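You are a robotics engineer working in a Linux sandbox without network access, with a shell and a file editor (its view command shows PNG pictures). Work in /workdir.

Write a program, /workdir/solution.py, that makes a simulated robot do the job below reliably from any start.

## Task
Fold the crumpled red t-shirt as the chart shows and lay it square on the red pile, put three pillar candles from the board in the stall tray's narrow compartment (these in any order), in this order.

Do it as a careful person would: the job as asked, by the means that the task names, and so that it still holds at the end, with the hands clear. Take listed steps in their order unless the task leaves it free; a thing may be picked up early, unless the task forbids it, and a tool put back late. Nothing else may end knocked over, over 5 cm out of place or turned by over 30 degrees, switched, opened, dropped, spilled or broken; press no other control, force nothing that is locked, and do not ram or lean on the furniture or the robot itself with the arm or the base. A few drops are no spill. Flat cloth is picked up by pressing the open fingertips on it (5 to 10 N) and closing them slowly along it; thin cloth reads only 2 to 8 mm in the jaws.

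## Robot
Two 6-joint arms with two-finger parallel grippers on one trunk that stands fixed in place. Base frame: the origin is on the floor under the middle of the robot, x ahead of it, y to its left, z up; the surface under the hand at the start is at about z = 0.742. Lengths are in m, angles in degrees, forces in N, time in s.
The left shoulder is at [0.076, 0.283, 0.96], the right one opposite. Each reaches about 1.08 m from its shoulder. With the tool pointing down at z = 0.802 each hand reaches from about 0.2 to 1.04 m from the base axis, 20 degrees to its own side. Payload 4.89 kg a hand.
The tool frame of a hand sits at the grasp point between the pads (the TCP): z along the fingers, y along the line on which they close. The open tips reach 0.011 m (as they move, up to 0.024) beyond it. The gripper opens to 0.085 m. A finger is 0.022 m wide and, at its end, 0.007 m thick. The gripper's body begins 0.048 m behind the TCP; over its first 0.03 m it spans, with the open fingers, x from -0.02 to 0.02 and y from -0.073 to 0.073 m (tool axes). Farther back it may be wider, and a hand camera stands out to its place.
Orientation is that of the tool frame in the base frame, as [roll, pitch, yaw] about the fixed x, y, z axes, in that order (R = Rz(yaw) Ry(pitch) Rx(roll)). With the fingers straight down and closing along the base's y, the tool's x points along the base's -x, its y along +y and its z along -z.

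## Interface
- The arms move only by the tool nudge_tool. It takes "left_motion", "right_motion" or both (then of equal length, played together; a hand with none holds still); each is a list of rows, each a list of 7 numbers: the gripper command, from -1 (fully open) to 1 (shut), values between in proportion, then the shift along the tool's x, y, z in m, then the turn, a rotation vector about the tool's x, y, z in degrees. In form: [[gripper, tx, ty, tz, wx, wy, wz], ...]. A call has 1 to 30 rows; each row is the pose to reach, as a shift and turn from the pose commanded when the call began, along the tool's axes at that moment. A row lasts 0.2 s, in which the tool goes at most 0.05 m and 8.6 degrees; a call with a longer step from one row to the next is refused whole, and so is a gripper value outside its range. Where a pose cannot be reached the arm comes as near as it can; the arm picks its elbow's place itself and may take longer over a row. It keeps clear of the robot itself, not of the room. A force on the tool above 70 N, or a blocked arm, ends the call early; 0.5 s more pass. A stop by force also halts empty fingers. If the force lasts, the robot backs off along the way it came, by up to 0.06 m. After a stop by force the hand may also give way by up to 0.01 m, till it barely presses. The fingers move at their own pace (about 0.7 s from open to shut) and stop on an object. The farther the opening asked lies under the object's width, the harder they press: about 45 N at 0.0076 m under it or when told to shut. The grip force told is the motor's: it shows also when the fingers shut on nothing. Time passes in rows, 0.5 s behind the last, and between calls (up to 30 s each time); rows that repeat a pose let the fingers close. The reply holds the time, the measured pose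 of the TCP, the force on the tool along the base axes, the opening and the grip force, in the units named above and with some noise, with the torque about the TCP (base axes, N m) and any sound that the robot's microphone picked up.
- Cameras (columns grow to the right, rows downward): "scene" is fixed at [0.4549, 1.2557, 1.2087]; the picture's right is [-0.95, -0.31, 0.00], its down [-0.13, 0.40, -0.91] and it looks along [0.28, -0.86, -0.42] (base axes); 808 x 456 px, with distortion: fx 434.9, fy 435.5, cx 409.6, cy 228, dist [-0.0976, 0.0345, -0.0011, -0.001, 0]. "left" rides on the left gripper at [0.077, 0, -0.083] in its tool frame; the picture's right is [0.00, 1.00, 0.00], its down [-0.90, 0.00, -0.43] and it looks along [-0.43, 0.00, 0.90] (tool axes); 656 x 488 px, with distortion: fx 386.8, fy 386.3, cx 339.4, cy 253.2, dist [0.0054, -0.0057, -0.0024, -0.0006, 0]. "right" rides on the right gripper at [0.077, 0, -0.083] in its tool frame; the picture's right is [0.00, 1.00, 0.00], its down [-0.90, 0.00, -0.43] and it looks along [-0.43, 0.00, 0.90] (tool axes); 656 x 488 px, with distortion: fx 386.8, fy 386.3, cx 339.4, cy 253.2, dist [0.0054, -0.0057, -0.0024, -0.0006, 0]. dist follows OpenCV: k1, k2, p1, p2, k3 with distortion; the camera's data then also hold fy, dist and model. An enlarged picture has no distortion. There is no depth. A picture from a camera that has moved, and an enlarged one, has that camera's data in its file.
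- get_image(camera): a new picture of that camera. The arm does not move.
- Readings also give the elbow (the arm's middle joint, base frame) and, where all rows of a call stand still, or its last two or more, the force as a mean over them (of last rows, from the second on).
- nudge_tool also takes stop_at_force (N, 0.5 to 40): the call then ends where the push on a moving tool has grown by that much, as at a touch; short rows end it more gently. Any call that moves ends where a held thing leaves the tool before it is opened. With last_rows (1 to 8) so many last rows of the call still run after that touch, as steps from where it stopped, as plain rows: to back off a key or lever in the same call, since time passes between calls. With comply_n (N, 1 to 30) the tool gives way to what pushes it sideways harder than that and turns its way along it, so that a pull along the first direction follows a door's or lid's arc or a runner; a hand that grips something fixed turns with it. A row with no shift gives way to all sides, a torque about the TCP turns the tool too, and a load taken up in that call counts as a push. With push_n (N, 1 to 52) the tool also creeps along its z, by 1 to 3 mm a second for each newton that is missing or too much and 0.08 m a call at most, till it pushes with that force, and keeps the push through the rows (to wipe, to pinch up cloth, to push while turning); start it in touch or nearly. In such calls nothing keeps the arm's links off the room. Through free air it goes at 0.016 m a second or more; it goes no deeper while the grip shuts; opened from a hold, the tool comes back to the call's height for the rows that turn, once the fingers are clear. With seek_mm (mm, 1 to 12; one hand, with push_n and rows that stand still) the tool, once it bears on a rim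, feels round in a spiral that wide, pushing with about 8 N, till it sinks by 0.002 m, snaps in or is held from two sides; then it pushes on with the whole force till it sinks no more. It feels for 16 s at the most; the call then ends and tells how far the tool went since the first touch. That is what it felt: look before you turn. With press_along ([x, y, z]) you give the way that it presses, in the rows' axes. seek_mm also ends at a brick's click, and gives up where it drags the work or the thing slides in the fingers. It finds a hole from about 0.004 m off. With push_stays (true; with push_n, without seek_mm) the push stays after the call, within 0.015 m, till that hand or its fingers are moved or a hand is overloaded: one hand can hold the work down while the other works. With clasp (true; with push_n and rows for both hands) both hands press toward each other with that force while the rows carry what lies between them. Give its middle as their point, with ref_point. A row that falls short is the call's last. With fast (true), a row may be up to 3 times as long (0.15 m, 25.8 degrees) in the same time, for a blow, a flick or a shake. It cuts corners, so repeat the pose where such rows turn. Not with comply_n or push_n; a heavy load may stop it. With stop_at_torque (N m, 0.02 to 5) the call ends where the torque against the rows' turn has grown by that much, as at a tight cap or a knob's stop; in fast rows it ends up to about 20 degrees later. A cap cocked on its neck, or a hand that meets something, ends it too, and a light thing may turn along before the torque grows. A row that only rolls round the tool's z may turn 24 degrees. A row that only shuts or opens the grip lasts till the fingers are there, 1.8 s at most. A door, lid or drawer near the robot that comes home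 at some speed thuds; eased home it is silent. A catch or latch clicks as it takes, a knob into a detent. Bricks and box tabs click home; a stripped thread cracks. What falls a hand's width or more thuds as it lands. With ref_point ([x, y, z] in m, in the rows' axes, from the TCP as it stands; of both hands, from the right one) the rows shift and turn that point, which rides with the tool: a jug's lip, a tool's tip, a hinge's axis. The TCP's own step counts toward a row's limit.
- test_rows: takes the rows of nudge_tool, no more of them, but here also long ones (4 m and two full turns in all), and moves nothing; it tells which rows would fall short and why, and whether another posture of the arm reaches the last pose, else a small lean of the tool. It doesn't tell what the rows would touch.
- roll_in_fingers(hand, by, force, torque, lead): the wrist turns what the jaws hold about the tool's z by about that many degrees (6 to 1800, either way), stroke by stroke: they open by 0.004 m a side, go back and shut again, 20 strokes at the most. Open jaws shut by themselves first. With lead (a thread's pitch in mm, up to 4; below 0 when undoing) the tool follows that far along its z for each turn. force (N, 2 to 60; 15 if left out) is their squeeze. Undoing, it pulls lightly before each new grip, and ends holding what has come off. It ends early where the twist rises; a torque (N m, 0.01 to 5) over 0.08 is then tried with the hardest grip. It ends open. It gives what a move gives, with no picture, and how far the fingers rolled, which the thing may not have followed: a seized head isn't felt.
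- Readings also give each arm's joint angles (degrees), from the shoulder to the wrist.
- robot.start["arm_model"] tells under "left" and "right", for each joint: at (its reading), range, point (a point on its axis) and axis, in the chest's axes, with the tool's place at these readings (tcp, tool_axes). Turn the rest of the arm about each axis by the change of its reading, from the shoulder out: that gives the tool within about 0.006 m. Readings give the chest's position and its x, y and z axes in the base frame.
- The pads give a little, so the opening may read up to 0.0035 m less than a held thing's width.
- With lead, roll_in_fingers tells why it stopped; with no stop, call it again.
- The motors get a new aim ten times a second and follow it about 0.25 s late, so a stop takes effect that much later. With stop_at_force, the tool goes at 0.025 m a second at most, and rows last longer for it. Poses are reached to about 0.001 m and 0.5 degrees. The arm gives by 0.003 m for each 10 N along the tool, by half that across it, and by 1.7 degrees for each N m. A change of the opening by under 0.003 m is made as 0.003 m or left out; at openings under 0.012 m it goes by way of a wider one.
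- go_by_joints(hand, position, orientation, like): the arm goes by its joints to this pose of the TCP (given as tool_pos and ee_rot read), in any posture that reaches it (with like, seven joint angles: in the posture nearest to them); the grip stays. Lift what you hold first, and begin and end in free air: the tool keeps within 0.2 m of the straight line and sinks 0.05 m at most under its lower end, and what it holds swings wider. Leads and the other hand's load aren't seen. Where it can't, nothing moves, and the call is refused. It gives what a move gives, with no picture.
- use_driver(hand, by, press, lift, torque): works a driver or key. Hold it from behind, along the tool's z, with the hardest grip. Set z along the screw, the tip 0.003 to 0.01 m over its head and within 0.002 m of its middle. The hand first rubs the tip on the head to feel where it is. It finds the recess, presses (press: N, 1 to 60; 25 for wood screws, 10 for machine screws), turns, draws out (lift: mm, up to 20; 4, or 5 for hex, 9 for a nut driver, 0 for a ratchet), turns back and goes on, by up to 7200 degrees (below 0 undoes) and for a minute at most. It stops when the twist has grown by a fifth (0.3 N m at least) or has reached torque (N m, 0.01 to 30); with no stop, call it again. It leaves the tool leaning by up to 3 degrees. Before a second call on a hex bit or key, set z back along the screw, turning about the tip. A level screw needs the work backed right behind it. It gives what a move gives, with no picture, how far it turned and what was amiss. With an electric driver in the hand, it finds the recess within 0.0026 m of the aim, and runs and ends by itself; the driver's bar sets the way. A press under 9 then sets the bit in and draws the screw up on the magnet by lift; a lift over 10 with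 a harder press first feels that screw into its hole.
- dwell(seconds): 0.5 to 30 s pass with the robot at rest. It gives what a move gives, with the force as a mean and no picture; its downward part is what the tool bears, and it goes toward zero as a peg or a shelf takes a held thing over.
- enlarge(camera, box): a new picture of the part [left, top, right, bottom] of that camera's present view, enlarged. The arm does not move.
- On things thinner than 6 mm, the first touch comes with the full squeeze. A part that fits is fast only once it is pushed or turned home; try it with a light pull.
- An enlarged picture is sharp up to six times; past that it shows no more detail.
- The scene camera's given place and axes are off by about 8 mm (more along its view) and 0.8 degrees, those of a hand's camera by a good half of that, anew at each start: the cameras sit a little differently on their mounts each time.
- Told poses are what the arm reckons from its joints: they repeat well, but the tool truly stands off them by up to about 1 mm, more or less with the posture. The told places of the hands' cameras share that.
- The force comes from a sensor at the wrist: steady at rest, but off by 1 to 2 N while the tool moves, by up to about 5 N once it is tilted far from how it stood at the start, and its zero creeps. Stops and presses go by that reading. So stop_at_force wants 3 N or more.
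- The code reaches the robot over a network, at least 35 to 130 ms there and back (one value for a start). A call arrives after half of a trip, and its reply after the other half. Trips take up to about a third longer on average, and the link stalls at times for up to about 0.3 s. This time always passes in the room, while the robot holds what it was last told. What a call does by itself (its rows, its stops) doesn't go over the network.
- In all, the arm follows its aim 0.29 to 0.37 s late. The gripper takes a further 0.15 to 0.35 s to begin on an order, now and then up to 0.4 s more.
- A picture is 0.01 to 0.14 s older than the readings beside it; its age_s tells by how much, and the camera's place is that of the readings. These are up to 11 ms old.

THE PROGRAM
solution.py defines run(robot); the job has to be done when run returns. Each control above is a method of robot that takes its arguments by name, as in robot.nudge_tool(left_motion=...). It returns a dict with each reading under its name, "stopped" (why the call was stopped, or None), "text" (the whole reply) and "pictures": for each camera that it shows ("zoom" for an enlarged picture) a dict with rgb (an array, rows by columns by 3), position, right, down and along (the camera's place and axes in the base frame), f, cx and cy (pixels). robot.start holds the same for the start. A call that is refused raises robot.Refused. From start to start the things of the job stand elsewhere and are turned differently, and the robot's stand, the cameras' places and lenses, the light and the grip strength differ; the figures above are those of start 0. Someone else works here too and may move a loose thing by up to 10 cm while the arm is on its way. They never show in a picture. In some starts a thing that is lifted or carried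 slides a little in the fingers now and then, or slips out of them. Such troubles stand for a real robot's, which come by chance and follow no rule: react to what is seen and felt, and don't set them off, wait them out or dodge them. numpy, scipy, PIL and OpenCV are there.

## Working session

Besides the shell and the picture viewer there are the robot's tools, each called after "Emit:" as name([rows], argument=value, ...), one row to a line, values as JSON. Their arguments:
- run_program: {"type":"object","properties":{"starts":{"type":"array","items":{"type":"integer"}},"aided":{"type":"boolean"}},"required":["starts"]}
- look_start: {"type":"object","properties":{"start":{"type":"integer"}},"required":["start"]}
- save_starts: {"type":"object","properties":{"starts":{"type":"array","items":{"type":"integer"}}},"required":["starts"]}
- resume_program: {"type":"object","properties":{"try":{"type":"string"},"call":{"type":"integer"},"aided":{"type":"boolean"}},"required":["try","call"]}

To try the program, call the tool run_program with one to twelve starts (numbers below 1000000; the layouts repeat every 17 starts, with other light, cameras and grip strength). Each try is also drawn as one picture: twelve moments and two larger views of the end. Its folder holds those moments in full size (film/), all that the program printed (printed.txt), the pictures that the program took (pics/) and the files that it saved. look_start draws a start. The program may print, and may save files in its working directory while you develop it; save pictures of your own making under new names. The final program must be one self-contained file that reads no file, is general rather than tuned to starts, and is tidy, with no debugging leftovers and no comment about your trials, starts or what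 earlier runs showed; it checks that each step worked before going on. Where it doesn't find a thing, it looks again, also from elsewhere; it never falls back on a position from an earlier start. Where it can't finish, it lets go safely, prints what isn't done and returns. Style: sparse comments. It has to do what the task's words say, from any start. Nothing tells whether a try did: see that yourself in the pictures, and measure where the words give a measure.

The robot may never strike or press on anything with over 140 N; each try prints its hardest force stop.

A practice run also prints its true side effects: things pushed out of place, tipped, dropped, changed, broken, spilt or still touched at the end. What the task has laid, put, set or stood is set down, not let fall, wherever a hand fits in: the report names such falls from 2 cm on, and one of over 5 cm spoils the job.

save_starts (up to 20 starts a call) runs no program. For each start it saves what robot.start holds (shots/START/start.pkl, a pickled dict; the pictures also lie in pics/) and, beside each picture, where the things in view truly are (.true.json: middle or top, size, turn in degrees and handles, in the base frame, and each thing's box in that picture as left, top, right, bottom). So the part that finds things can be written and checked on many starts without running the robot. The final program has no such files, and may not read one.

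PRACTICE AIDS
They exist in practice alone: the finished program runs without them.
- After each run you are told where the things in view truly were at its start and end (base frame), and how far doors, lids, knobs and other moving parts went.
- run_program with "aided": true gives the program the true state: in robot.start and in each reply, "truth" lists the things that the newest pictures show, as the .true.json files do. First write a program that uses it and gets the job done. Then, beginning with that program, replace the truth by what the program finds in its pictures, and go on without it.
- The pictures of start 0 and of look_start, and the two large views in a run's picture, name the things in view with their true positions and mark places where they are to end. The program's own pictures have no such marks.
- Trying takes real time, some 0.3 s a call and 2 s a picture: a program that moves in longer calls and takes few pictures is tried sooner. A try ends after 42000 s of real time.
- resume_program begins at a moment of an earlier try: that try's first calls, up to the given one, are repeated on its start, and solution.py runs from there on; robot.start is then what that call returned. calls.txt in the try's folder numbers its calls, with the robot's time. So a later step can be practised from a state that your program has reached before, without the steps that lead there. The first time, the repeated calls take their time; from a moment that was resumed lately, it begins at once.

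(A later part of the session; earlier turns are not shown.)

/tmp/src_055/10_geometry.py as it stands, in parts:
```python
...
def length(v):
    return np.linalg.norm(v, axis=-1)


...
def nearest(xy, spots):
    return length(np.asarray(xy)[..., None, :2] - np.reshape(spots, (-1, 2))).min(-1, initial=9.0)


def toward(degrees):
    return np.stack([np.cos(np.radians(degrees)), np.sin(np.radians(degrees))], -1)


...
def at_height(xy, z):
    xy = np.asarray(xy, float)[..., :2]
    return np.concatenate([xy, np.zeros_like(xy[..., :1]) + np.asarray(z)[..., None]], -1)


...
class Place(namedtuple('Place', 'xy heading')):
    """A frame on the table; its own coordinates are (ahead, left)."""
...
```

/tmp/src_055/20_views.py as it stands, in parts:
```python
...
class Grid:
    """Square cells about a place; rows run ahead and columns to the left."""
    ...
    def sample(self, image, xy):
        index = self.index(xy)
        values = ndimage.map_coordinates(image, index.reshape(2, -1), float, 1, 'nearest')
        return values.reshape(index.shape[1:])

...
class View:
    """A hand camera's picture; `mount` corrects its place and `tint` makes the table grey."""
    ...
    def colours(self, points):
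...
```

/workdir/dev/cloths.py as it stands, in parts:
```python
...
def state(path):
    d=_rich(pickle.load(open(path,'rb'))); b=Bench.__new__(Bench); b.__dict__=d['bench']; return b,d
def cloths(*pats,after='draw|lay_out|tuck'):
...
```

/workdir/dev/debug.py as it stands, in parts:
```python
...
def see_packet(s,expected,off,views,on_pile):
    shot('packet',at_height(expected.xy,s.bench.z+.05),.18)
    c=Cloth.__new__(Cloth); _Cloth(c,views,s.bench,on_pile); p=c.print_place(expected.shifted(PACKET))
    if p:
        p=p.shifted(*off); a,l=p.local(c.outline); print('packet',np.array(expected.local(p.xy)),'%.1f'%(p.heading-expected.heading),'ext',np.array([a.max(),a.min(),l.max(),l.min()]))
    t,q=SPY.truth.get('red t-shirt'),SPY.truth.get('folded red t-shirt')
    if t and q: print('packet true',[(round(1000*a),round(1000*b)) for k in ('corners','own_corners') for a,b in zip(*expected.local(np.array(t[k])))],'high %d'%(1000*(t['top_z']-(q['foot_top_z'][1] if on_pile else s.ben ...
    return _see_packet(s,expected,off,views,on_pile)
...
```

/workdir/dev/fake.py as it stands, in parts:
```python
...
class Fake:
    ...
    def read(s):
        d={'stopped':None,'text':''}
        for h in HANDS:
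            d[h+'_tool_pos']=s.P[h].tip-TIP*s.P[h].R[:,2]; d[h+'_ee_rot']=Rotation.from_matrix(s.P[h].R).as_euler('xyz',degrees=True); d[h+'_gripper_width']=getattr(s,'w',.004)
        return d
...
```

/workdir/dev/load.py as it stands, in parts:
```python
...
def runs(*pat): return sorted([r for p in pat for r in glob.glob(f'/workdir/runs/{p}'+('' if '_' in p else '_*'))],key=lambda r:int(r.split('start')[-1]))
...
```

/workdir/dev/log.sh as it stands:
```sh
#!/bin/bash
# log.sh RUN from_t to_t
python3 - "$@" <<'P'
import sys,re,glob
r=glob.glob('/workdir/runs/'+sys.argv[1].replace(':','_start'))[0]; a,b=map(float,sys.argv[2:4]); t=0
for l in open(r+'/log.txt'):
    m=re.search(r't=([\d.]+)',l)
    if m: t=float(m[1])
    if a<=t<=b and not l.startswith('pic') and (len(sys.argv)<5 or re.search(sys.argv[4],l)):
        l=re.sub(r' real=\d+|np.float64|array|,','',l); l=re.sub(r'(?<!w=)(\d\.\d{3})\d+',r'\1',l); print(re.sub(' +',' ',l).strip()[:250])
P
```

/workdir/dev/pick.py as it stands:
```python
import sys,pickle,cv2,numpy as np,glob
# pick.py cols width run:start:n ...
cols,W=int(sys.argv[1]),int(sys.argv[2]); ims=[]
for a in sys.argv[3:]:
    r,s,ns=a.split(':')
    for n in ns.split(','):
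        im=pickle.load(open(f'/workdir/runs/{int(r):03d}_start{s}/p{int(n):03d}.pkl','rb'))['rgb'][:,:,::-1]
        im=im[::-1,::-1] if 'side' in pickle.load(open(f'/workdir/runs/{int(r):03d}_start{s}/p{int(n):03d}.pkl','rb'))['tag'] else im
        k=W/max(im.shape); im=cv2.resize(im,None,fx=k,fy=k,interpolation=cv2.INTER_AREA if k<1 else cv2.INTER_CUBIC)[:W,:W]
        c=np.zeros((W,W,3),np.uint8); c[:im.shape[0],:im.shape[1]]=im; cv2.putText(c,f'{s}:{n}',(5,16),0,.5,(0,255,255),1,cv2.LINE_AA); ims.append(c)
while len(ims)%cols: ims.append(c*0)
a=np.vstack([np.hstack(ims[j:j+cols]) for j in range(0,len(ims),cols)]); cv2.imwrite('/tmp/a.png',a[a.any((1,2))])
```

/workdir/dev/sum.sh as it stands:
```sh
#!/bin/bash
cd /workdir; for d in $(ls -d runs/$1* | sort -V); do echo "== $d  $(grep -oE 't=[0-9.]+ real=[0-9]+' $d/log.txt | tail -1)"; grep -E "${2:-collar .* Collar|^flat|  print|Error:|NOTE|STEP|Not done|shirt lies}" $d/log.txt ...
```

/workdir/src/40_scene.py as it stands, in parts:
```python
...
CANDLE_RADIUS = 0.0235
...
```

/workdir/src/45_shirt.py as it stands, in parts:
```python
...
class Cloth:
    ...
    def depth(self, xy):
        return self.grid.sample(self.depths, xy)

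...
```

Emit:
run_program(starts=[173,177,182,179], aided=true)

```text
start 173: the program ran to its end; ended at 407 s after 165 calls; force stops 0; side effects: none; picture: runs/066_start173/film.png
truly, at the start (base frame, m): red t-shirt middle [0.814, -0.251, 0.77], its own corners (two of the hem, then the upper outer ends) [[0.799, -0.33, 0.748], [0.701, -0.188, 0.748], [0.83, -0.183, 0.748], [0.829, -0.269, 0.748]], the middle of its top edge [0.832, -0.18, 0.749], 19% lying open; pillar candle middle [0.458, -0.192, 0.789], turned 88.0 degrees; stall tray's narrow compartment top [0.419, 0.458, 0.749], turned -89.0 degrees; pillar candle middle [0.529, -0.194, 0.789], turned 88.0 degrees; pillar candle middle [0.386, -0.19, 0.789], turned 88.0 degrees; plastic tray middle [0.796, -0.266, 0.761], turned -82.0 degrees; board middle [0.468, -0.192, 0.747], turned 88.0 degrees
truly, at the end (base frame, m): red t-shirt middle [0.591, 0.454, 0.803], its own corners (two of the hem, then the upper outer ends) [[0.722, 0.528, 0.793], [0.724, 0.416, 0.8], [0.638, 0.502, 0.805], [0.645, 0.392, 0.8]], the middle of its top edge [0.696, 0.444, 0.809], 26% lying open; pillar candle middle [0.417, 0.532, 0.786], turned 86.0 degrees; stall tray's narrow compartment top [0.419, 0.456, 0.749], turned -91.0 degrees; pillar candle middle [0.529, -0.194, 0.789], turned 88.0 degrees; pillar candle middle [0.458, -0.192, 0.789], turned 88.0 degrees; board middle [0.468, -0.192, 0.747], turned 88.0 degrees; plastic tray middle [0.796, -0.266, 0.761], turned -82.0 degrees

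start 177: the program ran to its end; ended at 420 s after 164 calls; force stops 0; side effects: none; picture: runs/066_start177/film.png
truly, at the start (base frame, m): red t-shirt middle [0.88, -0.308, 0.776], its own corners (two of the hem, then the upper outer ends) [[0.866, -0.387, 0.754], [0.767, -0.246, 0.754], [0.897, -0.24, 0.754], [0.896, -0.326, 0.754]], the middle of its top edge [0.898, -0.238, 0.755], 19% lying open; pillar candle middle [0.56, -0.333, 0.795], turned 42.0 degrees; stall tray's narrow compartment top [0.376, 0.299, 0.755], turned -81.0 degrees; pillar candle middle [0.511, -0.28, 0.795], turned 42.0 degrees; pillar candle middle [0.463, -0.227, 0.795], turned 42.0 degrees; board middle [0.518, -0.288, 0.753], turned 42.0 degrees; folded red t-shirt middle [0.549, 0.326, 0.786], turned -80.0 degrees; folded red t-shirt middle [0.556, 0.33, 0.765], turned -82.0 degrees; stall tray middle [0.518, 0.322, 0.76], turned -81.0 degrees
truly, at the end (base frame, m): red t-shirt middle [0.546, 0.319, 0.809], its own corners (two of the hem, then the upper outer ends) [[0.659, 0.407, 0.806], [0.684, 0.293, 0.797], [0.591, 0.362, 0.808], [0.601, 0.273, 0.812]], the middle of its top edge [0.648, 0.336, 0.803], 27% lying open; pillar candle middle [0.368, 0.374, 0.792], turned 87.0 degrees; stall tray's narrow compartment top [0.378, 0.299, 0.755], turned -82.0 degrees; pillar candle middle [0.379, 0.301, 0.792], turned -3.0 degrees; pillar candle middle [0.389, 0.226, 0.792], turned 132.0 degrees; folded red t-shirt middle [0.551, 0.324, 0.786], turned -81.0 degrees; stall tray middle [0.521, 0.32, 0.76], turned -82.0 degrees; folded red t-shirt middle [0.557, 0.327, 0.765], turned -83.0 degrees

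start 182: the program ran to its end; ended at 519 s after 202 calls; force stops 0; side effects: none; picture: runs/066_start182/film.png
truly, at the start (base frame, m): red t-shirt middle [0.734, -0.347, 0.758], its own corners (two of the hem, then the upper outer ends) [[0.695, -0.417, 0.736], [0.648, -0.251, 0.736], [0.772, -0.288, 0.736], [0.743, -0.37, 0.736]], the middle of its top edge [0.774, -0.286, 0.737], 19% lying open; pillar candle middle [0.435, -0.251, 0.777], turned 76.0 degrees; stall tray's narrow compartment top [0.469, 0.496, 0.737], turned -106.0 degrees; pillar candle middle [0.365, -0.233, 0.777], turned 76.0 degrees; pillar candle middle [0.296, -0.216, 0.777], turned 76.0 degrees; plastic tray middle [0.713, -0.356, 0.749], turned -101.0 degrees; tealight leaflet middle [0.832, -0.813, 1.244], turned -101.0 degrees
truly, at the end (base frame, m): red t-shirt middle [0.618, 0.453, 0.79], its own corners (two of the hem, then the upper outer ends) [[0.764, 0.481, 0.786], [0.732, 0.369, 0.793], [0.669, 0.474, 0.786], [0.639, 0.389, 0.793]], the middle of its top edge [0.719, 0.413, 0.785], 28% lying open; pillar candle middle [0.48, 0.573, 0.774], turned 99.0 degrees; stall tray's narrow compartment top [0.459, 0.502, 0.737], turned -106.0 degrees; pillar candle middle [0.461, 0.505, 0.774], turned 166.0 degrees; pillar candle middle [0.435, -0.251, 0.777], turned 76.0 degrees; board middle [0.375, -0.236, 0.735], turned 76.0 degrees; plastic tray middle [0.713, -0.356, 0.749], turned -101.0 degrees

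start 179: the program ran to its end; ended at 406 s after 155 calls; force stops 0; side effects: none; picture: runs/066_start179/film.png
truly, at the start (base frame, m): red t-shirt middle [0.926, -0.652, 0.776], its own corners (two of the hem, then the upper outer ends) [[0.885, -0.722, 0.755], [0.841, -0.555, 0.755], [0.965, -0.594, 0.755], [0.935, -0.675, 0.754]], the middle of its top edge [0.967, -0.592, 0.755], 19% lying open; pillar candle middle [0.564, -0.476, 0.796], turned -170.0 degrees; stall tray's narrow compartment top [0.705, 0.175, 0.755], turned -100.0 degrees; pillar candle middle [0.552, -0.405, 0.796], turned -170.0 degrees; pillar candle middle [0.576, -0.547, 0.796], turned -170.0 degrees; board middle [0.562, -0.466, 0.754], turned -170.0 degrees
truly, at the end (base frame, m): red t-shirt middle [0.867, 0.144, 0.808], its own corners (two of the hem, then the upper outer ends) [[1.006, 0.21, 0.811], [0.986, 0.032, 0.805], [0.88, 0.135, 0.803], [0.952, 0.139, 0.802]], the middle of its top edge [0.965, 0.109, 0.805], 28% lying open; pillar candle middle [0.717, 0.247, 0.793], turned -57.0 degrees; stall tray's narrow compartment top [0.705, 0.175, 0.755], turned -100.0 degrees; pillar candle middle [0.703, 0.176, 0.793], turned 167.0 degrees; pillar candle middle [0.689, 0.102, 0.793], turned -102.0 degrees; folded red t-shirt middle [0.872, 0.131, 0.787], turned -101.0 degrees; stall tray middle [0.846, 0.149, 0.761], turned -100.0 degrees; folded red t-shirt middle [0.887, 0.144, 0.766], turned -101.0 degrees
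```

```bash
cd /workdir; W=190 dev/sum.sh 066 'STEP|NOTE|^packet|Error:|shirt lies' | sed -E 's/Place\(.*//'; ASP=1.05 python3 dev/sheet.py 066 6 315 '^top|^packet'
```

```text
== runs/066_start173  t=406.9 real=2085
STEP unfurl call 21 t=47.1
STEP draw call 36 t=90.7 right 
STEP lay_out call 44 t=114.3 
STEP tuck call 56 t=147.1 
STEP tuck call 67 t=182.1 
STEP stack call 78 t=212.1 
STEP slide_tray call 80 t=215.4 
STEP carry call 89 t=236.4 
STEP square_up call 98 t=271.2
packet laid [(-110, 82), (-121, -80), (87, -106), (114, 111), (124, 80), (130, -35), (42, 48), (50, -60)] high 40
packet patted [(-121, -79), (92, -101), (115, 109), (-111, 84), (125, 78), (131, -33), (42, 49), (51, -60)] high 33
packet [-0.01  -0.006] -2.0 ext [ 0.141 -0.115  0.123 -0.096]
packet true [(-121, -79), (92, -101), (115, 109), (-111, 84), (125, 78), (131, -33), (42, 49), (51, -61)] high 52
STEP drag call 108 t=304.1 
packet [-0.005 -0.004] -0.7 ext [ 0.137 -0.116  0.118 -0.099]
packet true [(-109, 83), (-115, -79), (95, -100), (115, 110), (126, 79), (132, -33), (44, 51), (54, -59)] high 53
STEP slide_tray call 115 t=316.7 
STEP stock_candles call 124 t=338.4
NOTE the candle is not where it was ['traced', 'stock_candles', 'move_candle'] t=375.6
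STEP stock_candles call 146 t=375.6
NOTE the candle is not where it was ['traced', 'stock_candles', 'move_candle'] t=390.0
STEP stock_candles call 154 t=390.0
NOTE the candle is not where it was ['traced', 'stock_candles', 'move_candle'] t=406.9
RuntimeError: too many setbacks
== runs/066_start177  t=420.2 real=2057
STEP unfurl call 21 t=45.8
STEP draw call 35 t=89.6 right 
STEP lay_out call 43 t=114.2 
STEP tuck call 55 t=146.2 
STEP tuck call 66 t=186.5 
STEP stack call 77 t=212.7 
STEP slide_tray call 79 t=216.4 
STEP carry call 88 t=234.0 
STEP square_up call 97 t=267.4
packet laid [(-117, 85), (-115, -80), (98, -109), (109, 101), (118, 73), (128, -47), (46, 35), (44, -55)] high 41
packet patted [(-117, 87), (-116, -80), (98, -109), (114, 93), (119, 71), (129, -46), (46, 35), (44, -55)] high 38
packet [-0.008 -0.002] -0.0 ext [ 0.132 -0.117  0.106 -0.11 ]
packet true [(-117, 87), (-116, -80), (98, -110), (114, 93), (119, 71), (129, -46), (45, 35), (44, -55)] high 57
STEP slide_tray call 107 t=297.3 
STEP stock_candles call 116 t=315.1
The shirt lies folded on the pile and three candles stand in the narrow compartment.
== runs/066_start179  t=405.4 real=2187
STEP unfurl call 21 t=44.0
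STEP draw call 36 t=91.5 right 
STEP lay_out call 44 t=116.5 
STEP tuck call 56 t=153.9 
STEP tuck call 67 t=192.2 
STEP stack call 78 t=222.0 
STEP carry call 80 t=226.6 
STEP square_up call 89 t=262.7
packet laid [(-121, 83), (-115, -91), (136, -70), (111, 124), (118, 105), (136, -70), (10, 9), (80, 23)] high 37
packet patted [(-118, 80), (-118, -106), (133, -87), (106, 109), (118, 89), (133, -87), (7, -6), (78, 8)] high 32
packet [-0.011 -0.016] -0.6 ext [ 0.134 -0.121  0.139 -0.096]
packet true [(-118, 81), (-119, -105), (132, -87), (107, 109), (119, 88), (132, -87), (7, -6), (78, 8)] high 32
STEP drag call 99 t=295.6 
packet [-0.003 -0.004] 4.6 ext [ 0.125 -0.126  0.122 -0.108]
packet true [(-118, 82), (-112, -105), (132, -87), (111, 105), (119, 92), (132, -87), (9, -5), (79, 12)] high 34
STEP stock_candles call 106 t=309.7
The shirt lies folded on the pile and three candles stand in the narrow compartment.
== runs/066_start182  t=519.2 real=3031
STEP unfurl call 21 t=42.0
STEP draw call 35 t=80.9 right 
STEP lay_out call 43 t=108.2 
STEP unfurl call 55 t=142.4
STEP draw call 68 t=187.4 right 
STEP lay_out call 76 t=214.5 
NOTE the fingers came down on something else ['place_shirt', 'fold_sides', 'spread', 'traced', 'lay_out', 'pinch'] t=225.4
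STEP lay_out call 85 t=240.8 
STEP tuck call 105 t=287.6 
STEP tuck call 116 t=325.5 
STEP stack call 127 t=354.3 
STEP carry call 129 t=357.6 
STEP square_up call 138 t=392.3
packet laid [(-122, -86), (117, -89), (109, 118), (-123, 88), (123, 67), (124, -51), (32, 32), (27, -60)] high 32
packet patted [(-124, -85), (117, -90), (108, 112), (-122, 89), (124, 65), (124, -51), (32, 32), (27, -60)] high 29
packet [-0.01  -0.007] -3.2 ext [ 0.138 -0.118  0.121 -0.105]
packet true [(-124, -86), (117, -91), (107, 112), (-123, 88), (123, 64), (123, -51), (32, 31), (27, -61)] high 49
STEP drag call 148 t=426.2 
packet [-0.006 -0.003] -2.1 ext [ 0.134 -0.119  0.117 -0.108]
packet true [(-120, -85), (118, -90), (108, 114), (-121, 90), (124, 66), (125, -50), (35, 33), (30, -57)] high 50
STEP stock_candles call 155 t=438.1
NOTE the candle is not where it was ['traced', 'stock_candles', 'move_candle'] t=504.2
STEP stock_candles call 191 t=504.2
NOTE the candle is not where it was ['traced', 'stock_candles', 'move_candle'] t=519.2
RuntimeError: too many setbacks
```

View /tmp/a.png

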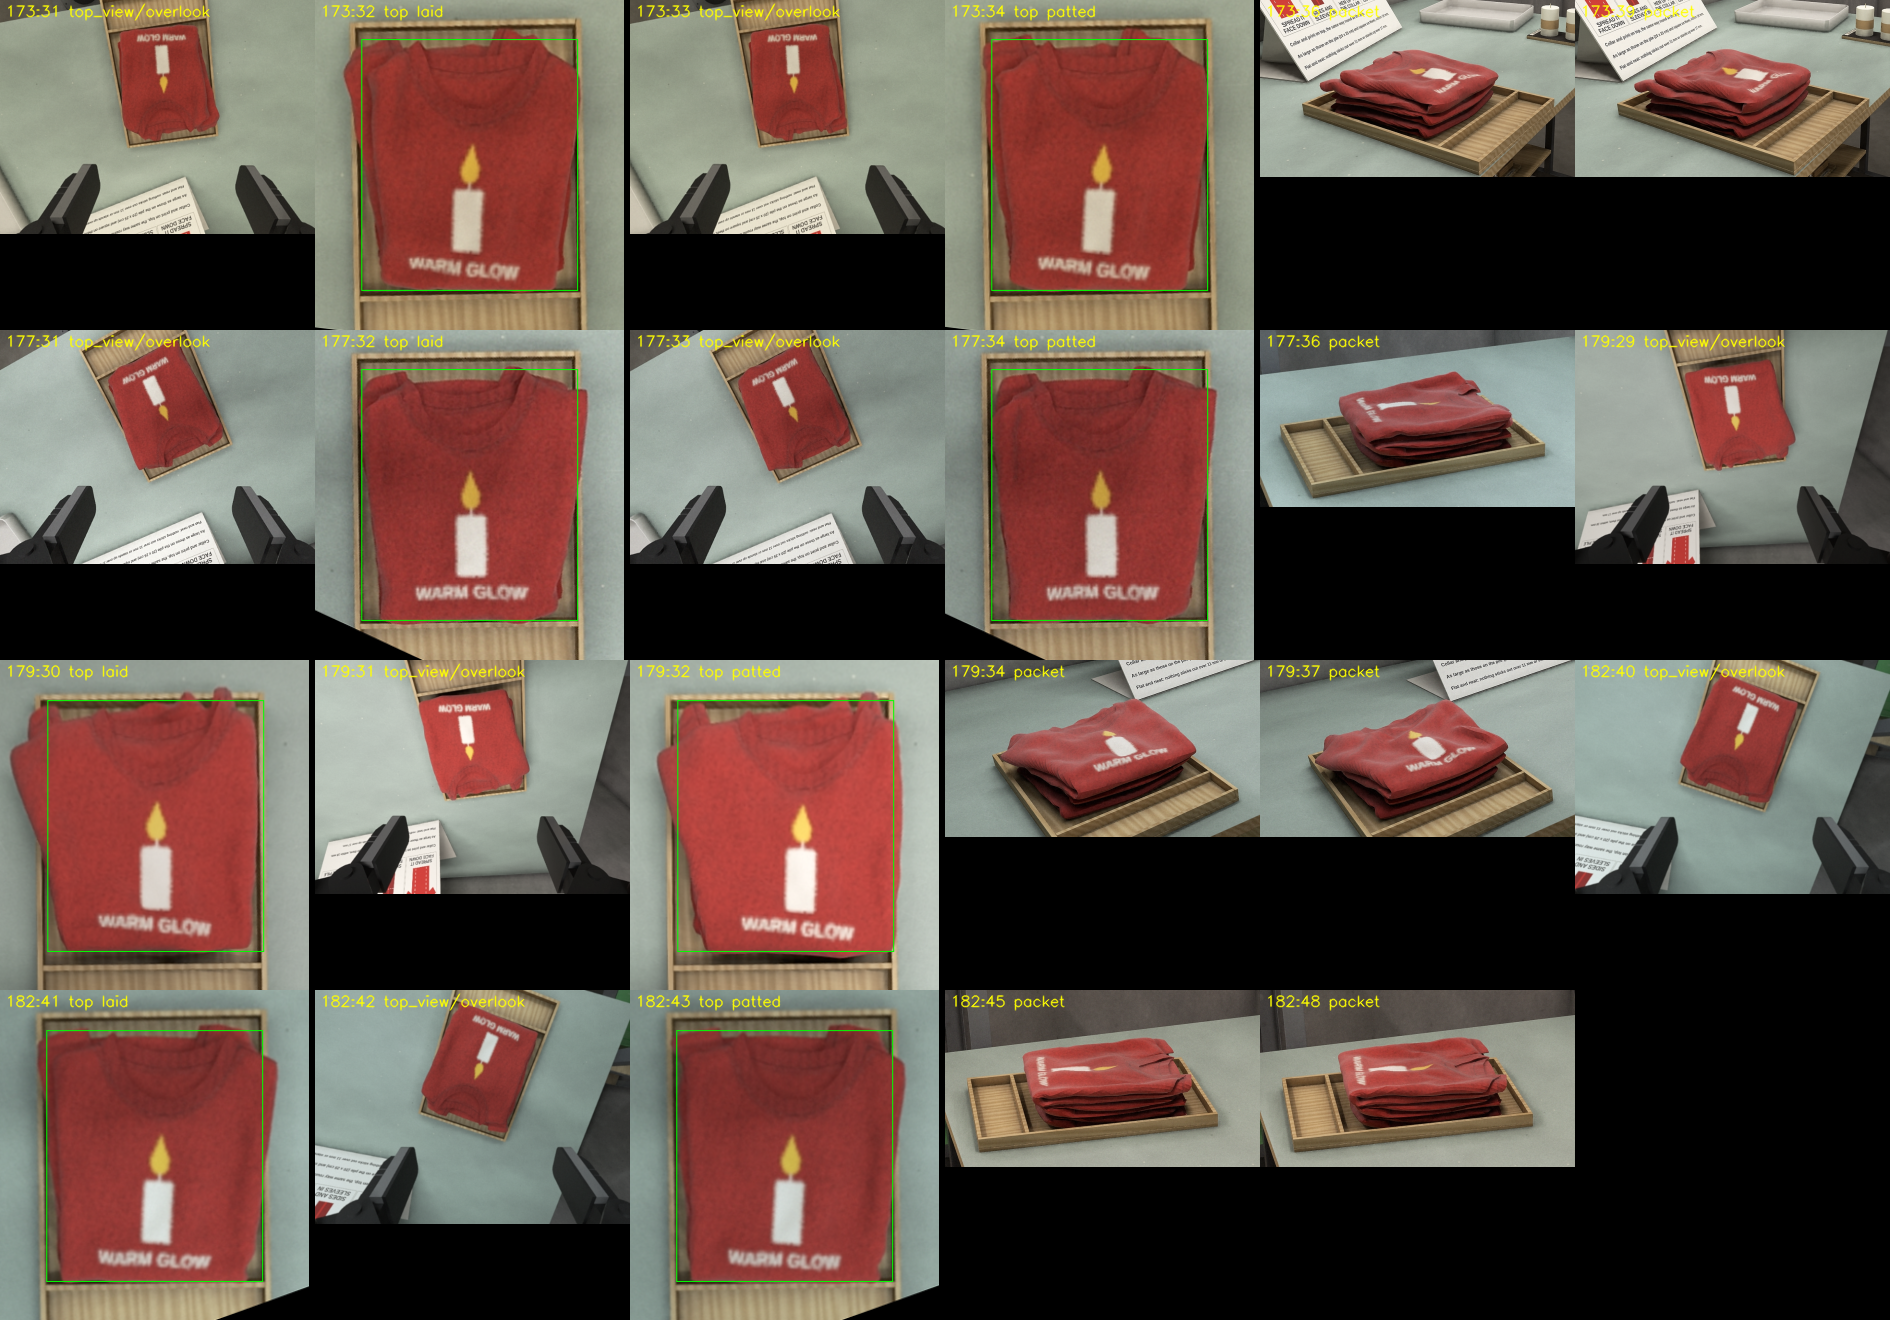

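```bash
cd /workdir && sed -i "s/(q\['foot_top_z'\]\[1\] if on_pile else s.bench.z)/(s.bench.z+PILE_TOP*on_pile)/; s/if t and q: print/if t: print/" dev/debug.py; for s in 173 182; do grep -B3 "NOTE the candle" runs/066_start$s/log.txt | cut -c1-200; done; W=190 dev/sum.sh 066 '^flat.*\[-?1, -?1\] \[\]|STEP stack' | cut -c1-170; grep -c . runs/066_start1*/log.txt; for s in 173 177 179 182; do grep -B12 "STEP stack" runs/066_start$s/log.txt | grep "^pic" | cut -c1-30; done
```

```text
  route l: yaw 0 leans [0, 0, 0, 0, 0, 0, 0]
  [stock_candles/move_candle/travel] t=375.6 real=2060 l: p=[0.4575, -0.1918, 0.9087] F=[0.4, 0.3, 1.1] w=0.0852 r: p=[0.3697, -0.4801, 1.1742] F=[-0.3, -0.4, 0.3] w=0.0852
pic 50 left stock_candles/move_candle {'own_corners': [[0.722, 0.528, 0.793], [0.724, 0.416, 0.8], [0.638, 0.502, 0.805], [0.645, 0.392, 0.8]], 'neck': [0.696, 0.444, 0.809], 'top_z': 0.825}
NOTE the candle is not where it was ['traced', 'stock_candles', 'move_candle'] t=375.6
--
  route l: yaw 0 leans [0, 0, 0, 0, 0, 0, 0]
  [stock_candles/move_candle/travel] t=390.0 real=2072 l: p=[0.4575, -0.19, 0.9079] F=[-0.8, 0.5, -0.2] w=0.0852 r: p=[0.3704, -0.4803, 1.1733] F=[-0.6, 0.1, 0.5] w=0.0852
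pic 54 left stock_candles/move_candle {'own_corners': [[0.722, 0.528, 0.793], [0.724, 0.416, 0.8], [0.638, 0.502, 0.805], [0.645, 0.392, 0.8]], 'neck': [0.696, 0.444, 0.809], 'top_z': 0.825}
NOTE the candle is not where it was ['traced', 'stock_candles', 'move_candle'] t=390.0
--
  route l: yaw 0 leans [0, 0, 0, 0, 0, 0, 0]
  [stock_candles/move_candle/travel] t=406.9 real=2085 l: p=[0.4575, -0.1898, 0.9076] F=[-0.8, 0.5, 0.5] w=0.0852 r: p=[0.3713, -0.4794, 1.174] F=[-0.9, -0.7, 0.3] w=0.0852
pic 58 left stock_candles/move_candle {'own_corners': [[0.722, 0.528, 0.793], [0.724, 0.416, 0.8], [0.638, 0.502, 0.805], [0.645, 0.392, 0.8]], 'neck': [0.696, 0.444, 0.809], 'top_z': 0.825}
NOTE the candle is not where it was ['traced', 'stock_candles', 'move_candle'] t=406.9
  route l: yaw 0 leans [0, 0, 0, 0, 0, 0, 0]
  [stock_candles/move_candle/travel] t=504.2 real=3018 l: p=[0.4346, -0.2543, 0.8962] F=[-0.2, -0.3, 0.0] w=0.0851 r: p=[0.3705, -0.4803, 1.1738] F=[-0.2, 0.6, 0.5] w=0.0851
pic 61 left stock_candles/move_candle {'own_corners': [[0.764, 0.481, 0.786], [0.732, 0.369, 0.793], [0.669, 0.474, 0.786], [0.639, 0.389, 0.793]], 'neck': [0.719, 0.413, 0.785], 'top_z': 0.809}
NOTE the candle is not where it was ['traced', 'stock_candles', 'move_candle'] t=504.2
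--
  route l: yaw 0 leans [0, 0, 0, 0, 0, 0, 0]
  [stock_candles/move_candle/travel] t=519.2 real=3031 l: p=[0.4354, -0.2511, 0.8973] F=[-0.3, 0.7, 0.0] w=0.0851 r: p=[0.3706, -0.4795, 1.1742] F=[-0.2, -0.5, 0.5] w=0.0851
pic 65 left stock_candles/move_candle {'own_corners': [[0.764, 0.481, 0.786], [0.732, 0.369, 0.793], [0.669, 0.474, 0.786], [0.639, 0.389, 0.793]], 'neck': [0.719, 0.413, 0.785], 'top_z': 0.809}
NOTE the candle is not where it was ['traced', 'stock_candles', 'move_candle'] t=519.2
== runs/066_start173  t=406.9 real=2085
flat (([0.885, 0.094]), 14) [1, -1] [] q80 0.013 max 0.016 off [0.005 0.007] 0.3 ext [-0.    -0.489  0.093 -0.094] [1, 1]
STEP stack call 78 t=212.1 Place(xy=([0.885, 0.094]), heading=(13.504)) Place(xy=([0.723, 0.062]), heading=(10.591))
== runs/066_start177  t=420.2 real=2057
flat (([ 0.845, -0.003]), 4) [-1, 1] [] q80 0.008 max 0.014 off [ 0.003 -0.009] 0.3 ext [-0.004 -0.482  0.094 -0.095] [1, 1]
STEP stack call 77 t=212.7 Place(xy=([ 0.845, -0.003]), heading=(4.467)) Place(xy=([ 0.683, -0.015]), heading=(5.526))
== runs/066_start179  t=405.4 real=2187
flat (([ 1.001, -0.26 ]), -11) [-1, 1] [] q80 0.006 max 0.021 off [ 0.004 -0.013] 0.3 ext [-0.001 -0.497  0.1   -0.097] [1, 1]
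STEP stack call 78 t=222.0 Place(xy=([ 1.001, -0.26 ]), heading=(-11.427)) Place(xy=([ 0.837, -0.225]), heading=(-13.677))
== runs/066_start182  t=519.2 real=3031
flat (([0.828, 0.012]), 2) [-1, 1] [] q80 0.007 max 0.016 off [ 0.003 -0.009] 0.9 ext [-0.002 -0.49   0.101 -0.096] [1, 1]
STEP stack call 127 t=354.3 Place(xy=([0.828, 0.012]), heading=(2.483)) Place(xy=([0.661, 0.005]), heading=(1.823))
runs/066_start173/log.txt:253
runs/066_start177/log.txt:215
runs/066_start179/log.txt:207
runs/066_start182/log.txt:315
pic 25 left place_shirt/fold_s
pic 26 left place_shirt/fold_s
pic 25 right place_shirt/fold_
pic 26 right place_shirt/fold_
pic 25 right place_shirt/fold_
pic 26 right place_shirt/fold_
pic 36 left place_shirt/fold_s
pic 37 left place_shirt/fold_s
```

```bash
cd /workdir && python3 dev/pick.py 4 480 66:173:27 66:177:27 66:179:27 66:182:38 66:173:50,49 66:182:61,60
```

```text
(no output)
```

View /tmp/a.png

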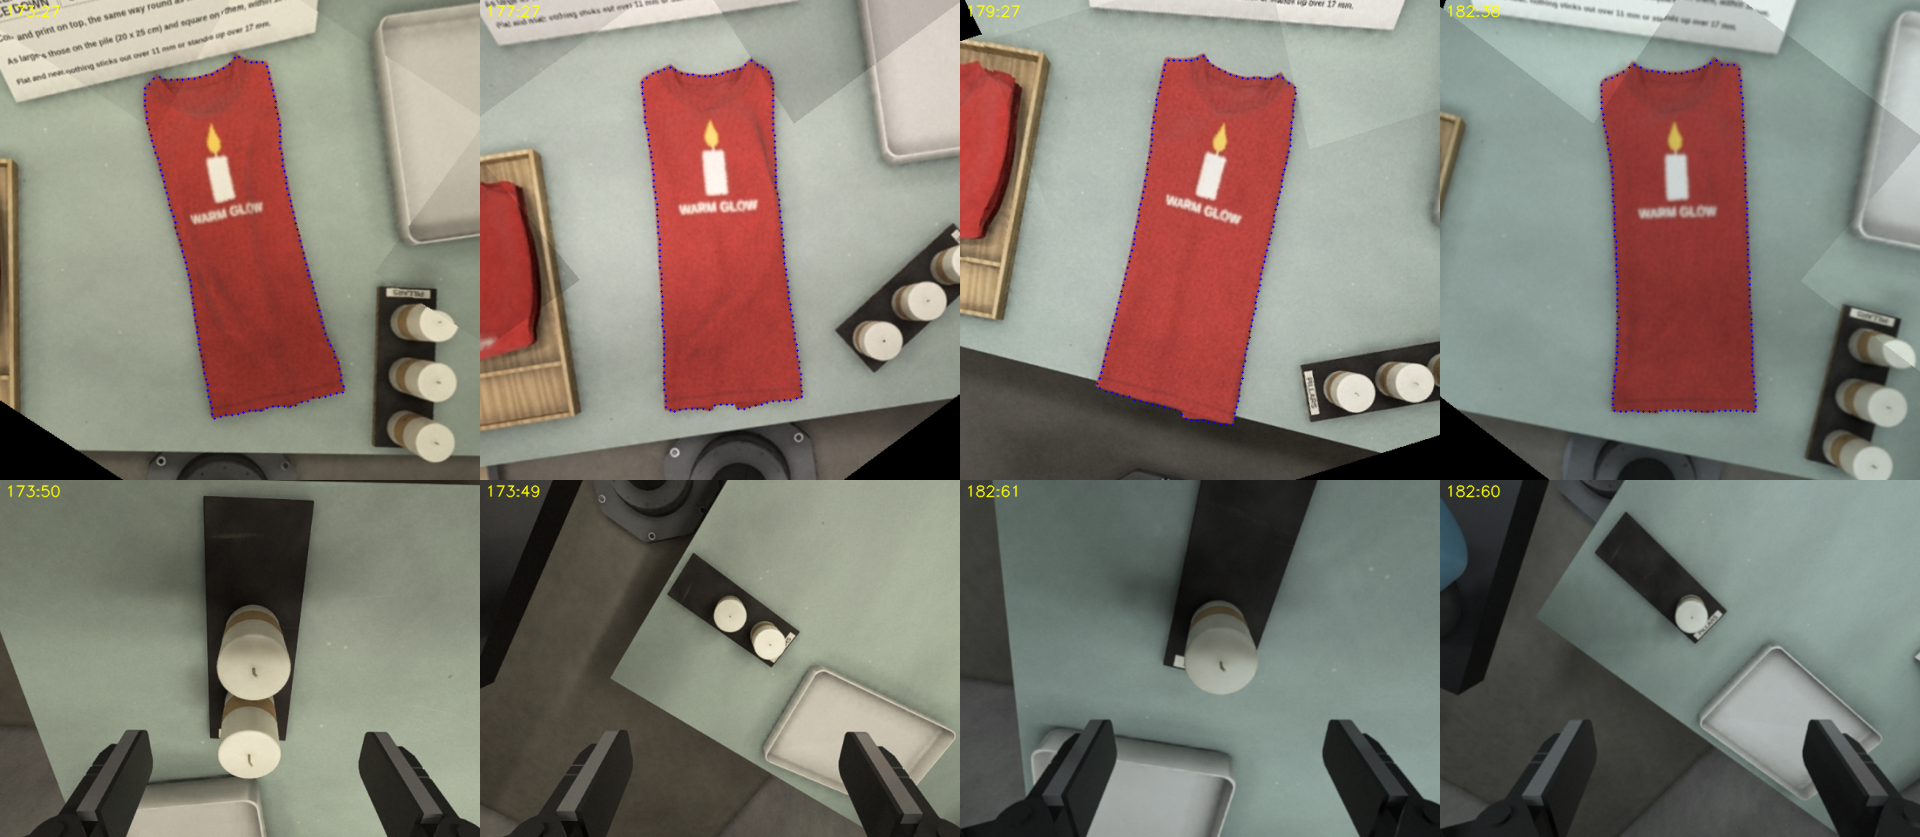

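```bash
cd /workdir && dev/log.sh 066:173 147 205 'tuck'; dev/log.sh 066:173 114 140 'lay_out/follow'; cat dev/cloths.py | head -12; cat > /tmp/t8.py <<'E'
exec(open('/workdir/dev/cloths.py').read())
for run,st,n in (('066_start173',124,50),('066_start182',155,61)):
    b,d=state(f'/workdir/runs/{run}/state{st}.pkl'); p=pickle.load(open(f'/workdir/runs/{run}/p{n:03d}.pkl','rb')); v=View(p,d['mounts'][p['cam']],d['tints'][p['cam']])
    xy=np.array(p['reading']['left_tool_pos'][:2]); g=Grid(Place(xy,0),.06,.06,.002); c=v.colours(at_height(g.xy,b.z+.081))
    print(np.median(c.light[c.table]),c.light[30,10:50:2].round(),c.light[10:50:2,30].round(),c.warm[30,10:50:2].round(2),c.wood[30,10:50:2]*1,sep='\n')
E
python3 /tmp/t8.py
```

```text
STEP tuck call 56 t=147.1 Place(xy=([0.873 0.101]) heading=(12.087)) 1 False
[tuck/pinch/travel] t=158.0 l: p=[0.796 0.174 0.838] F=[-0.4 0.6 -0.3] w=0.032 r: p=[0.421 0.093 0.835] F=[-0.6 -1.1 0.4] w=0.0316
[tuck/pinch/follow] t=159.1 l: p=[0.796 0.172 0.770] F=[-0.2 0.5 0.8] w=0.032 r: p=[0.425 0.092 0.770] F=[-0.8 -0.6 0.7] w=0.0316
[fold_sides/tuck/pinch] t=160.4 l: p=[0.796 0.172 0.768] F=[-0.67 0.35 3.83] w=0.032 r: p=[0.425 0.093 0.768] F=[-0.88 -0.27 3.19] w=0.0316
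[fold_sides/tuck/pinch] t=166.3 l: p=[0.796 0.172 0.769] F=[-1.58 1.15 6.45] w=0.0048 r: p=[0.424 0.093 0.769] F=[-0.94 -0.67 5.7] w=0.004
[fold_sides/tuck/follow] t=169.5 l: p=[0.834 0.007 0.944] F=[-0.6 0.9 0.2] w=0.0044 r: p=[0.458 -0.073 0.945] F=[-0.3 -0.1 0.0] w=0.004
[fold_sides/tuck/follow] t=173.1 l: p=[0.793 0.197 0.773] F=[-0.8 0.7 2.3] w=0.0044 r: p=[0.416 0.107 0.773] F=[0.8 -1.9 3.8] w=0.0044
[fold_sides/tuck/release] t=176.5 l: p=[0.789 0.211 0.906] F=[-1.0 -0.1 0.2] w=0.0136 r: p=[0.418 0.122 0.905] F=[-0.7 0.0 -0.7] w=0.0144
STEP tuck call 67 t=182.1 Place(xy=([0.871 0.13 ]) heading=(13.417)) -1 False
[tuck/pinch/travel] t=189.0 l: p=[0.832 0.030 0.837] F=[0.3 1.7 0.2] w=0.032 r: p=[0.462 -0.057 0.835] F=[-0.8 -0.8 0.9] w=0.032
[tuck/pinch/follow] t=190.1 l: p=[0.832 0.031 0.770] F=[-0.5 0.8 1.0] w=0.0324 r: p=[0.463 -0.056 0.770] F=[-0.5 -0.5 0.7] w=0.032
[fold_sides/tuck/pinch] t=191.4 l: p=[0.832 0.031 0.768] F=[-0.94 0.79 4.59] w=0.0324 r: p=[0.463 -0.056 0.768] F=[-0.5 -0.93 4.13] w=0.032
[fold_sides/tuck/pinch] t=197.3 l: p=[0.832 0.031 0.769] F=[-0.99 1.33 6.04] w=0.0052 r: p=[0.464 -0.056 0.769] F=[-0.86 -0.94 5.91] w=0.0048
[fold_sides/tuck/follow] t=200.3 l: p=[0.794 0.200 0.944] F=[-0.4 -0.2 0.3] w=0.0044 r: p=[0.420 0.107 0.945] F=[0.0 -1.1 0.1] w=0.0028
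[fold_sides/tuck/follow] t=203.0 l: p=[0.841 0.006 0.774] F=[0.1 1.2 3.1] w=0.0048 r: p=[0.466 -0.086 0.773] F=[-0.5 1.2 4.3] w=0.0032
[spread/lay_out/follow] t=133.3 l: p=[0.505 0.182 1.315] F=[0.3 0.8 -0.4] w=0.0024 r: p=[0.542 -0.089 1.315] F=[-0.7 0.3 -0.8] w=0.0036
[spread/lay_out/follow] t=135.0 l: p=[0.354 0.162 1.236] F=[-0.2 0.4 0.0] w=0.0024 r: p=[0.390 -0.106 1.236] F=[0.1 -0.1 0.1] w=0.0036
[spread/lay_out/follow] t=138.9 l: p=[0.777 0.218 0.778] F=[-0.6 0.8 0.8] w=0.0024 r: p=[0.812 -0.047 0.777] F=[-0.3 -1.2 0.5] w=0.0036
exec(open('/workdir/dev/load.py').read())
def _rich(x):
    if isinstance(x, tuple) and len(x) == 3 and isinstance(x[0], str) and x[0] == '@':
        try: return globals()[x[1]](*map(_rich, x[2]))
        except Exception: return None
    if isinstance(x, dict): return {k: _rich(v) for k, v in x.items()}
    return x
def state(path):
    d=_rich(pickle.load(open(path,'rb'))); b=Bench.__new__(Bench); b.__dict__=d['bench']; return b,d
def cloths(*pats,after='draw|lay_out|tuck'):
    for run in runs(*pats):
        step=None; ps=[]; tucked=[]
155.5688705444336
[148. 141. 130.  39.  88. 191. 190. 188. 189. 186. 177. 184. 192. 194. 196. 198. 110. 147. 158. 164.]
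[ 19.  93.  72. 110. 114. 150. 139. 142. 156. 174. 177. 102. 162. 199. 207. 212. 213.  73.  85. 120.]
[-0.01 -0.01 -0.01  0.11  0.1   0.08  0.08  0.09  0.08  0.08  0.09  0.09  0.09  0.08  0.09  0.08  0.1  -0.01 -0.   -0.01]
[0 0 0 0 0 0 0 0 0 0 0 0 0 0 0 0 0 0 0 0]
143.04814910888672
[142. 130.  37.  35. 177. 140. 152. 156. 160. 159. 151. 126. 153. 162. 164. 164. 161. 145. 148. 152.]
[ 16.  79.  63.  94.  94. 116. 114. 117. 127. 141. 151. 166. 172. 178. 180. 182. 174. 152. 153. 154.]
[-0.01 -0.01  0.11  0.12  0.09  0.1   0.09  0.1   0.09  0.09  0.09  0.1   0.09  0.09  0.09  0.09  0.09  0.02  0.   -0.  ]
[0 0 0 0 0 0 0 0 0 0 0 0 0 0 0 0 0 0 0 0]
```

```bash
cd /workdir && cat > dev/candles.py <<'E'
exec(open('/workdir/dev/cloths.py').read())
# gather pictures with candle truth
if not os.path.exists('/tmp/cand.pkl') or 'NEW' in os.environ:
    S=[]
    for run in runs('055','059','062','066',*sys.argv[1:]):
        st=sorted(glob.glob(run+'/state[0-9]*.pkl'))
        if not st: continue
        b,d=state(st[0])
        for f in sorted(glob.glob(run+'/p[0-9]*.pkl')):
            p=pickle.load(open(f,'rb'))
            if p.get('cam') in HANDS and p.get('truth') and re.search('candle|survey',p['tag']):
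                S.append((f[14:],p,d['mounts'][p['cam']],d['tints'][p['cam']],b.z))
    pickle.dump(S,open('/tmp/cand.pkl','wb'))
S=pickle.load(open('/tmp/cand.pkl','rb'))
def score(colours,grid,k=1,w=.06,dark=.2,lim=.88):
    white = np.float32(np.log(colours.light) - k*abs(colours.warm - w))
    middle, contrasts = ndimage.median_filter(white, 7), []
    for spoke in toward(np.arange(0, 360, 15)) / grid.cell:
        inner, outer = (cv2.warpAffine(white,np.float32([[1,0,-spoke[1]*radius],[0,1,-spoke[0]*radius]]),None,borderMode=cv2.BORDER_REPLICATE) for radius in (CANDLE_RADIUS - 0.0055, CANDLE_RADIUS + 0.003))
        contrasts.append(np.clip(inner - outer, -0.12, 0.12 * (inner > middle - dark)) / 0.12)
    table = np.median(colours.light[colours.table]) if colours.table.any() else 150
    s = np.mean(contrasts, 0) * (middle > np.log(lim * table))
    s[(grid.depth(colours.shown) < CANDLE_RADIUS) | (cv2.medianBlur(np.uint8(colours.wood), 9)>0)] = 0
    return s
VAR=[dict(),dict(k=2,w=.08),dict(k=2,w=.08,dark=.3),dict(k=2,w=.08,dark=.3,lim=.8),dict(k=3,w=.08,dark=.35,lim=.75),dict(k=1.5,w=.08,dark=.3,lim=.8)]
R=[([],[]) for _ in VAR]
for f,p,m,t,z in S:
    v=View(p,m,t); T=np.array([x['centre'] for x in p['truth'] if x['name']=='pillar candle'])
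    if not len(T) or 'survey' in p['tag']: continue
    c0=v.eye+v.axes[:,2]*(z+.081-v.eye[2])/v.axes[2,2]; g=Grid(Place(c0[:2],0),.3,.3,.002); c=v.colours(at_height(g.xy,z+.081)); vis=g.depth(c.shown)
    for var,(pos,neg) in zip(VAR,R):
        s=score(c,g,**var)
        for x in T:
            if g.sample(vis,x)>.035 and length(x[:2]-c0[:2])<.26: pos.append((round(s[length(g.xy-x[:2])<.012].max(),2),f))
        neg.append((round(s[nearest(g.xy,T[:,:2])>.02].max(),2),f))
for var,(pos,neg) in zip(VAR,R): print(var,len(pos),'\n  ',[(float(a),b[9:17]) for a,b in sorted(pos)[:12]],'\n  ',[(float(a),b[9:17]) for a,b in sorted(neg)[::-1][:8]])
E
time python3 dev/candles.py
```

```text
{} 157 
   [(0.71, '182/p061'), (0.73, '182/p065'), (0.78, '173/p050'), (0.79, '173/p054'), (0.79, '173/p058'), (0.96, '141/p053'), (0.96, '154/p056'), (0.98, '177/p051'), (1.0, '136/p009'), (1.0, '136/p009'), (1.0, '136/p009'), (1.0, '137/p009')] 
   [(0.8, '153/p009'), (0.79, '136/p009'), (0.73, '161/p009'), (0.72, '137/p009'), (0.7, '158/p009'), (0.7, '141/p009'), (0.69, '177/p009'), (0.69, '154/p056')]
{'k': 2, 'w': 0.08} 157 
   [(0.76, '182/p061'), (0.78, '173/p050'), (0.79, '173/p054'), (0.79, '173/p058'), (0.79, '182/p065'), (0.92, '141/p053'), (0.99, '154/p056'), (1.0, '136/p009'), (1.0, '136/p009'), (1.0, '136/p009'), (1.0, '137/p009'), (1.0, '137/p009')] 
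   [(0.81, '153/p009'), (0.75, '136/p009'), (0.74, '161/p009'), (0.74, '137/p009'), (0.72, '158/p009'), (0.72, '141/p009'), (0.7, '154/p009'), (0.69, '177/p009')]
{'k': 2, 'w': 0.08, 'dark': 0.3} 157 
   [(0.92, '173/p050'), (0.92, '173/p058'), (0.94, '173/p054'), (0.96, '182/p061'), (0.99, '154/p056'), (1.0, '136/p009'), (1.0, '136/p009'), (1.0, '136/p009'), (1.0, '137/p009'), (1.0, '137/p009'), (1.0, '137/p009'), (1.0, '137/p044')] 
   [(0.83, '153/p009'), (0.82, '136/p009'), (0.8, '173/p009'), (0.79, '161/p009'), (0.77, '144/p009'), (0.75, '182/p009'), (0.74, '137/p009'), (0.73, '179/p009')]
{'k': 2, 'w': 0.08, 'dark': 0.3, 'lim': 0.8} 157 
   [(0.92, '173/p050'), (0.92, '173/p058'), (0.94, '173/p054'), (0.96, '182/p061'), (0.99, '154/p056'), (1.0, '136/p009'), (1.0, '136/p009'), (1.0, '136/p009'), (1.0, '137/p009'), (1.0, '137/p009'), (1.0, '137/p009'), (1.0, '137/p044')] 
   [(0.83, '153/p009'), (0.82, '136/p009'), (0.8, '173/p009'), (0.79, '161/p009'), (0.77, '144/p009'), (0.75, '182/p009'), (0.74, '179/p009'), (0.74, '137/p009')]
{'k': 3, 'w': 0.08, 'dark': 0.35, 'lim': 0.75} 157 
   [(0.98, '182/p061'), (0.99, '154/p056'), (0.99, '173/p050'), (1.0, '136/p009'), (1.0, '136/p009'), (1.0, '136/p009'), (1.0, '137/p009'), (1.0, '137/p009'), (1.0, '137/p009'), (1.0, '137/p044'), (1.0, '137/p044'), (1.0, '137/p044')] 
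   [(0.86, '136/p009'), (0.84, '153/p009'), (0.81, '173/p009'), (0.8, '161/p009'), (0.77, '144/p009'), (0.76, '179/p009'), (0.75, '182/p009'), (0.74, '137/p009')]
{'k': 1.5, 'w': 0.08, 'dark': 0.3, 'lim': 0.8} 157 
   [(0.92, '173/p050'), (0.92, '173/p058'), (0.95, '182/p061'), (0.96, '173/p054'), (0.98, '154/p056'), (0.99, '182/p065'), (1.0, '136/p009'), (1.0, '136/p009'), (1.0, '136/p009'), (1.0, '137/p009'), (1.0, '137/p009'), (1.0, '137/p009')] 
   [(0.87, '153/p009'), (0.86, '136/p009'), (0.79, '173/p009'), (0.78, '161/p009'), (0.77, '144/p009'), (0.75, '182/p009'), (0.74, '179/p009'), (0.74, '137/p009')]
real	1m0.985s
user	0m58.928s
sys	0m1.001s
```

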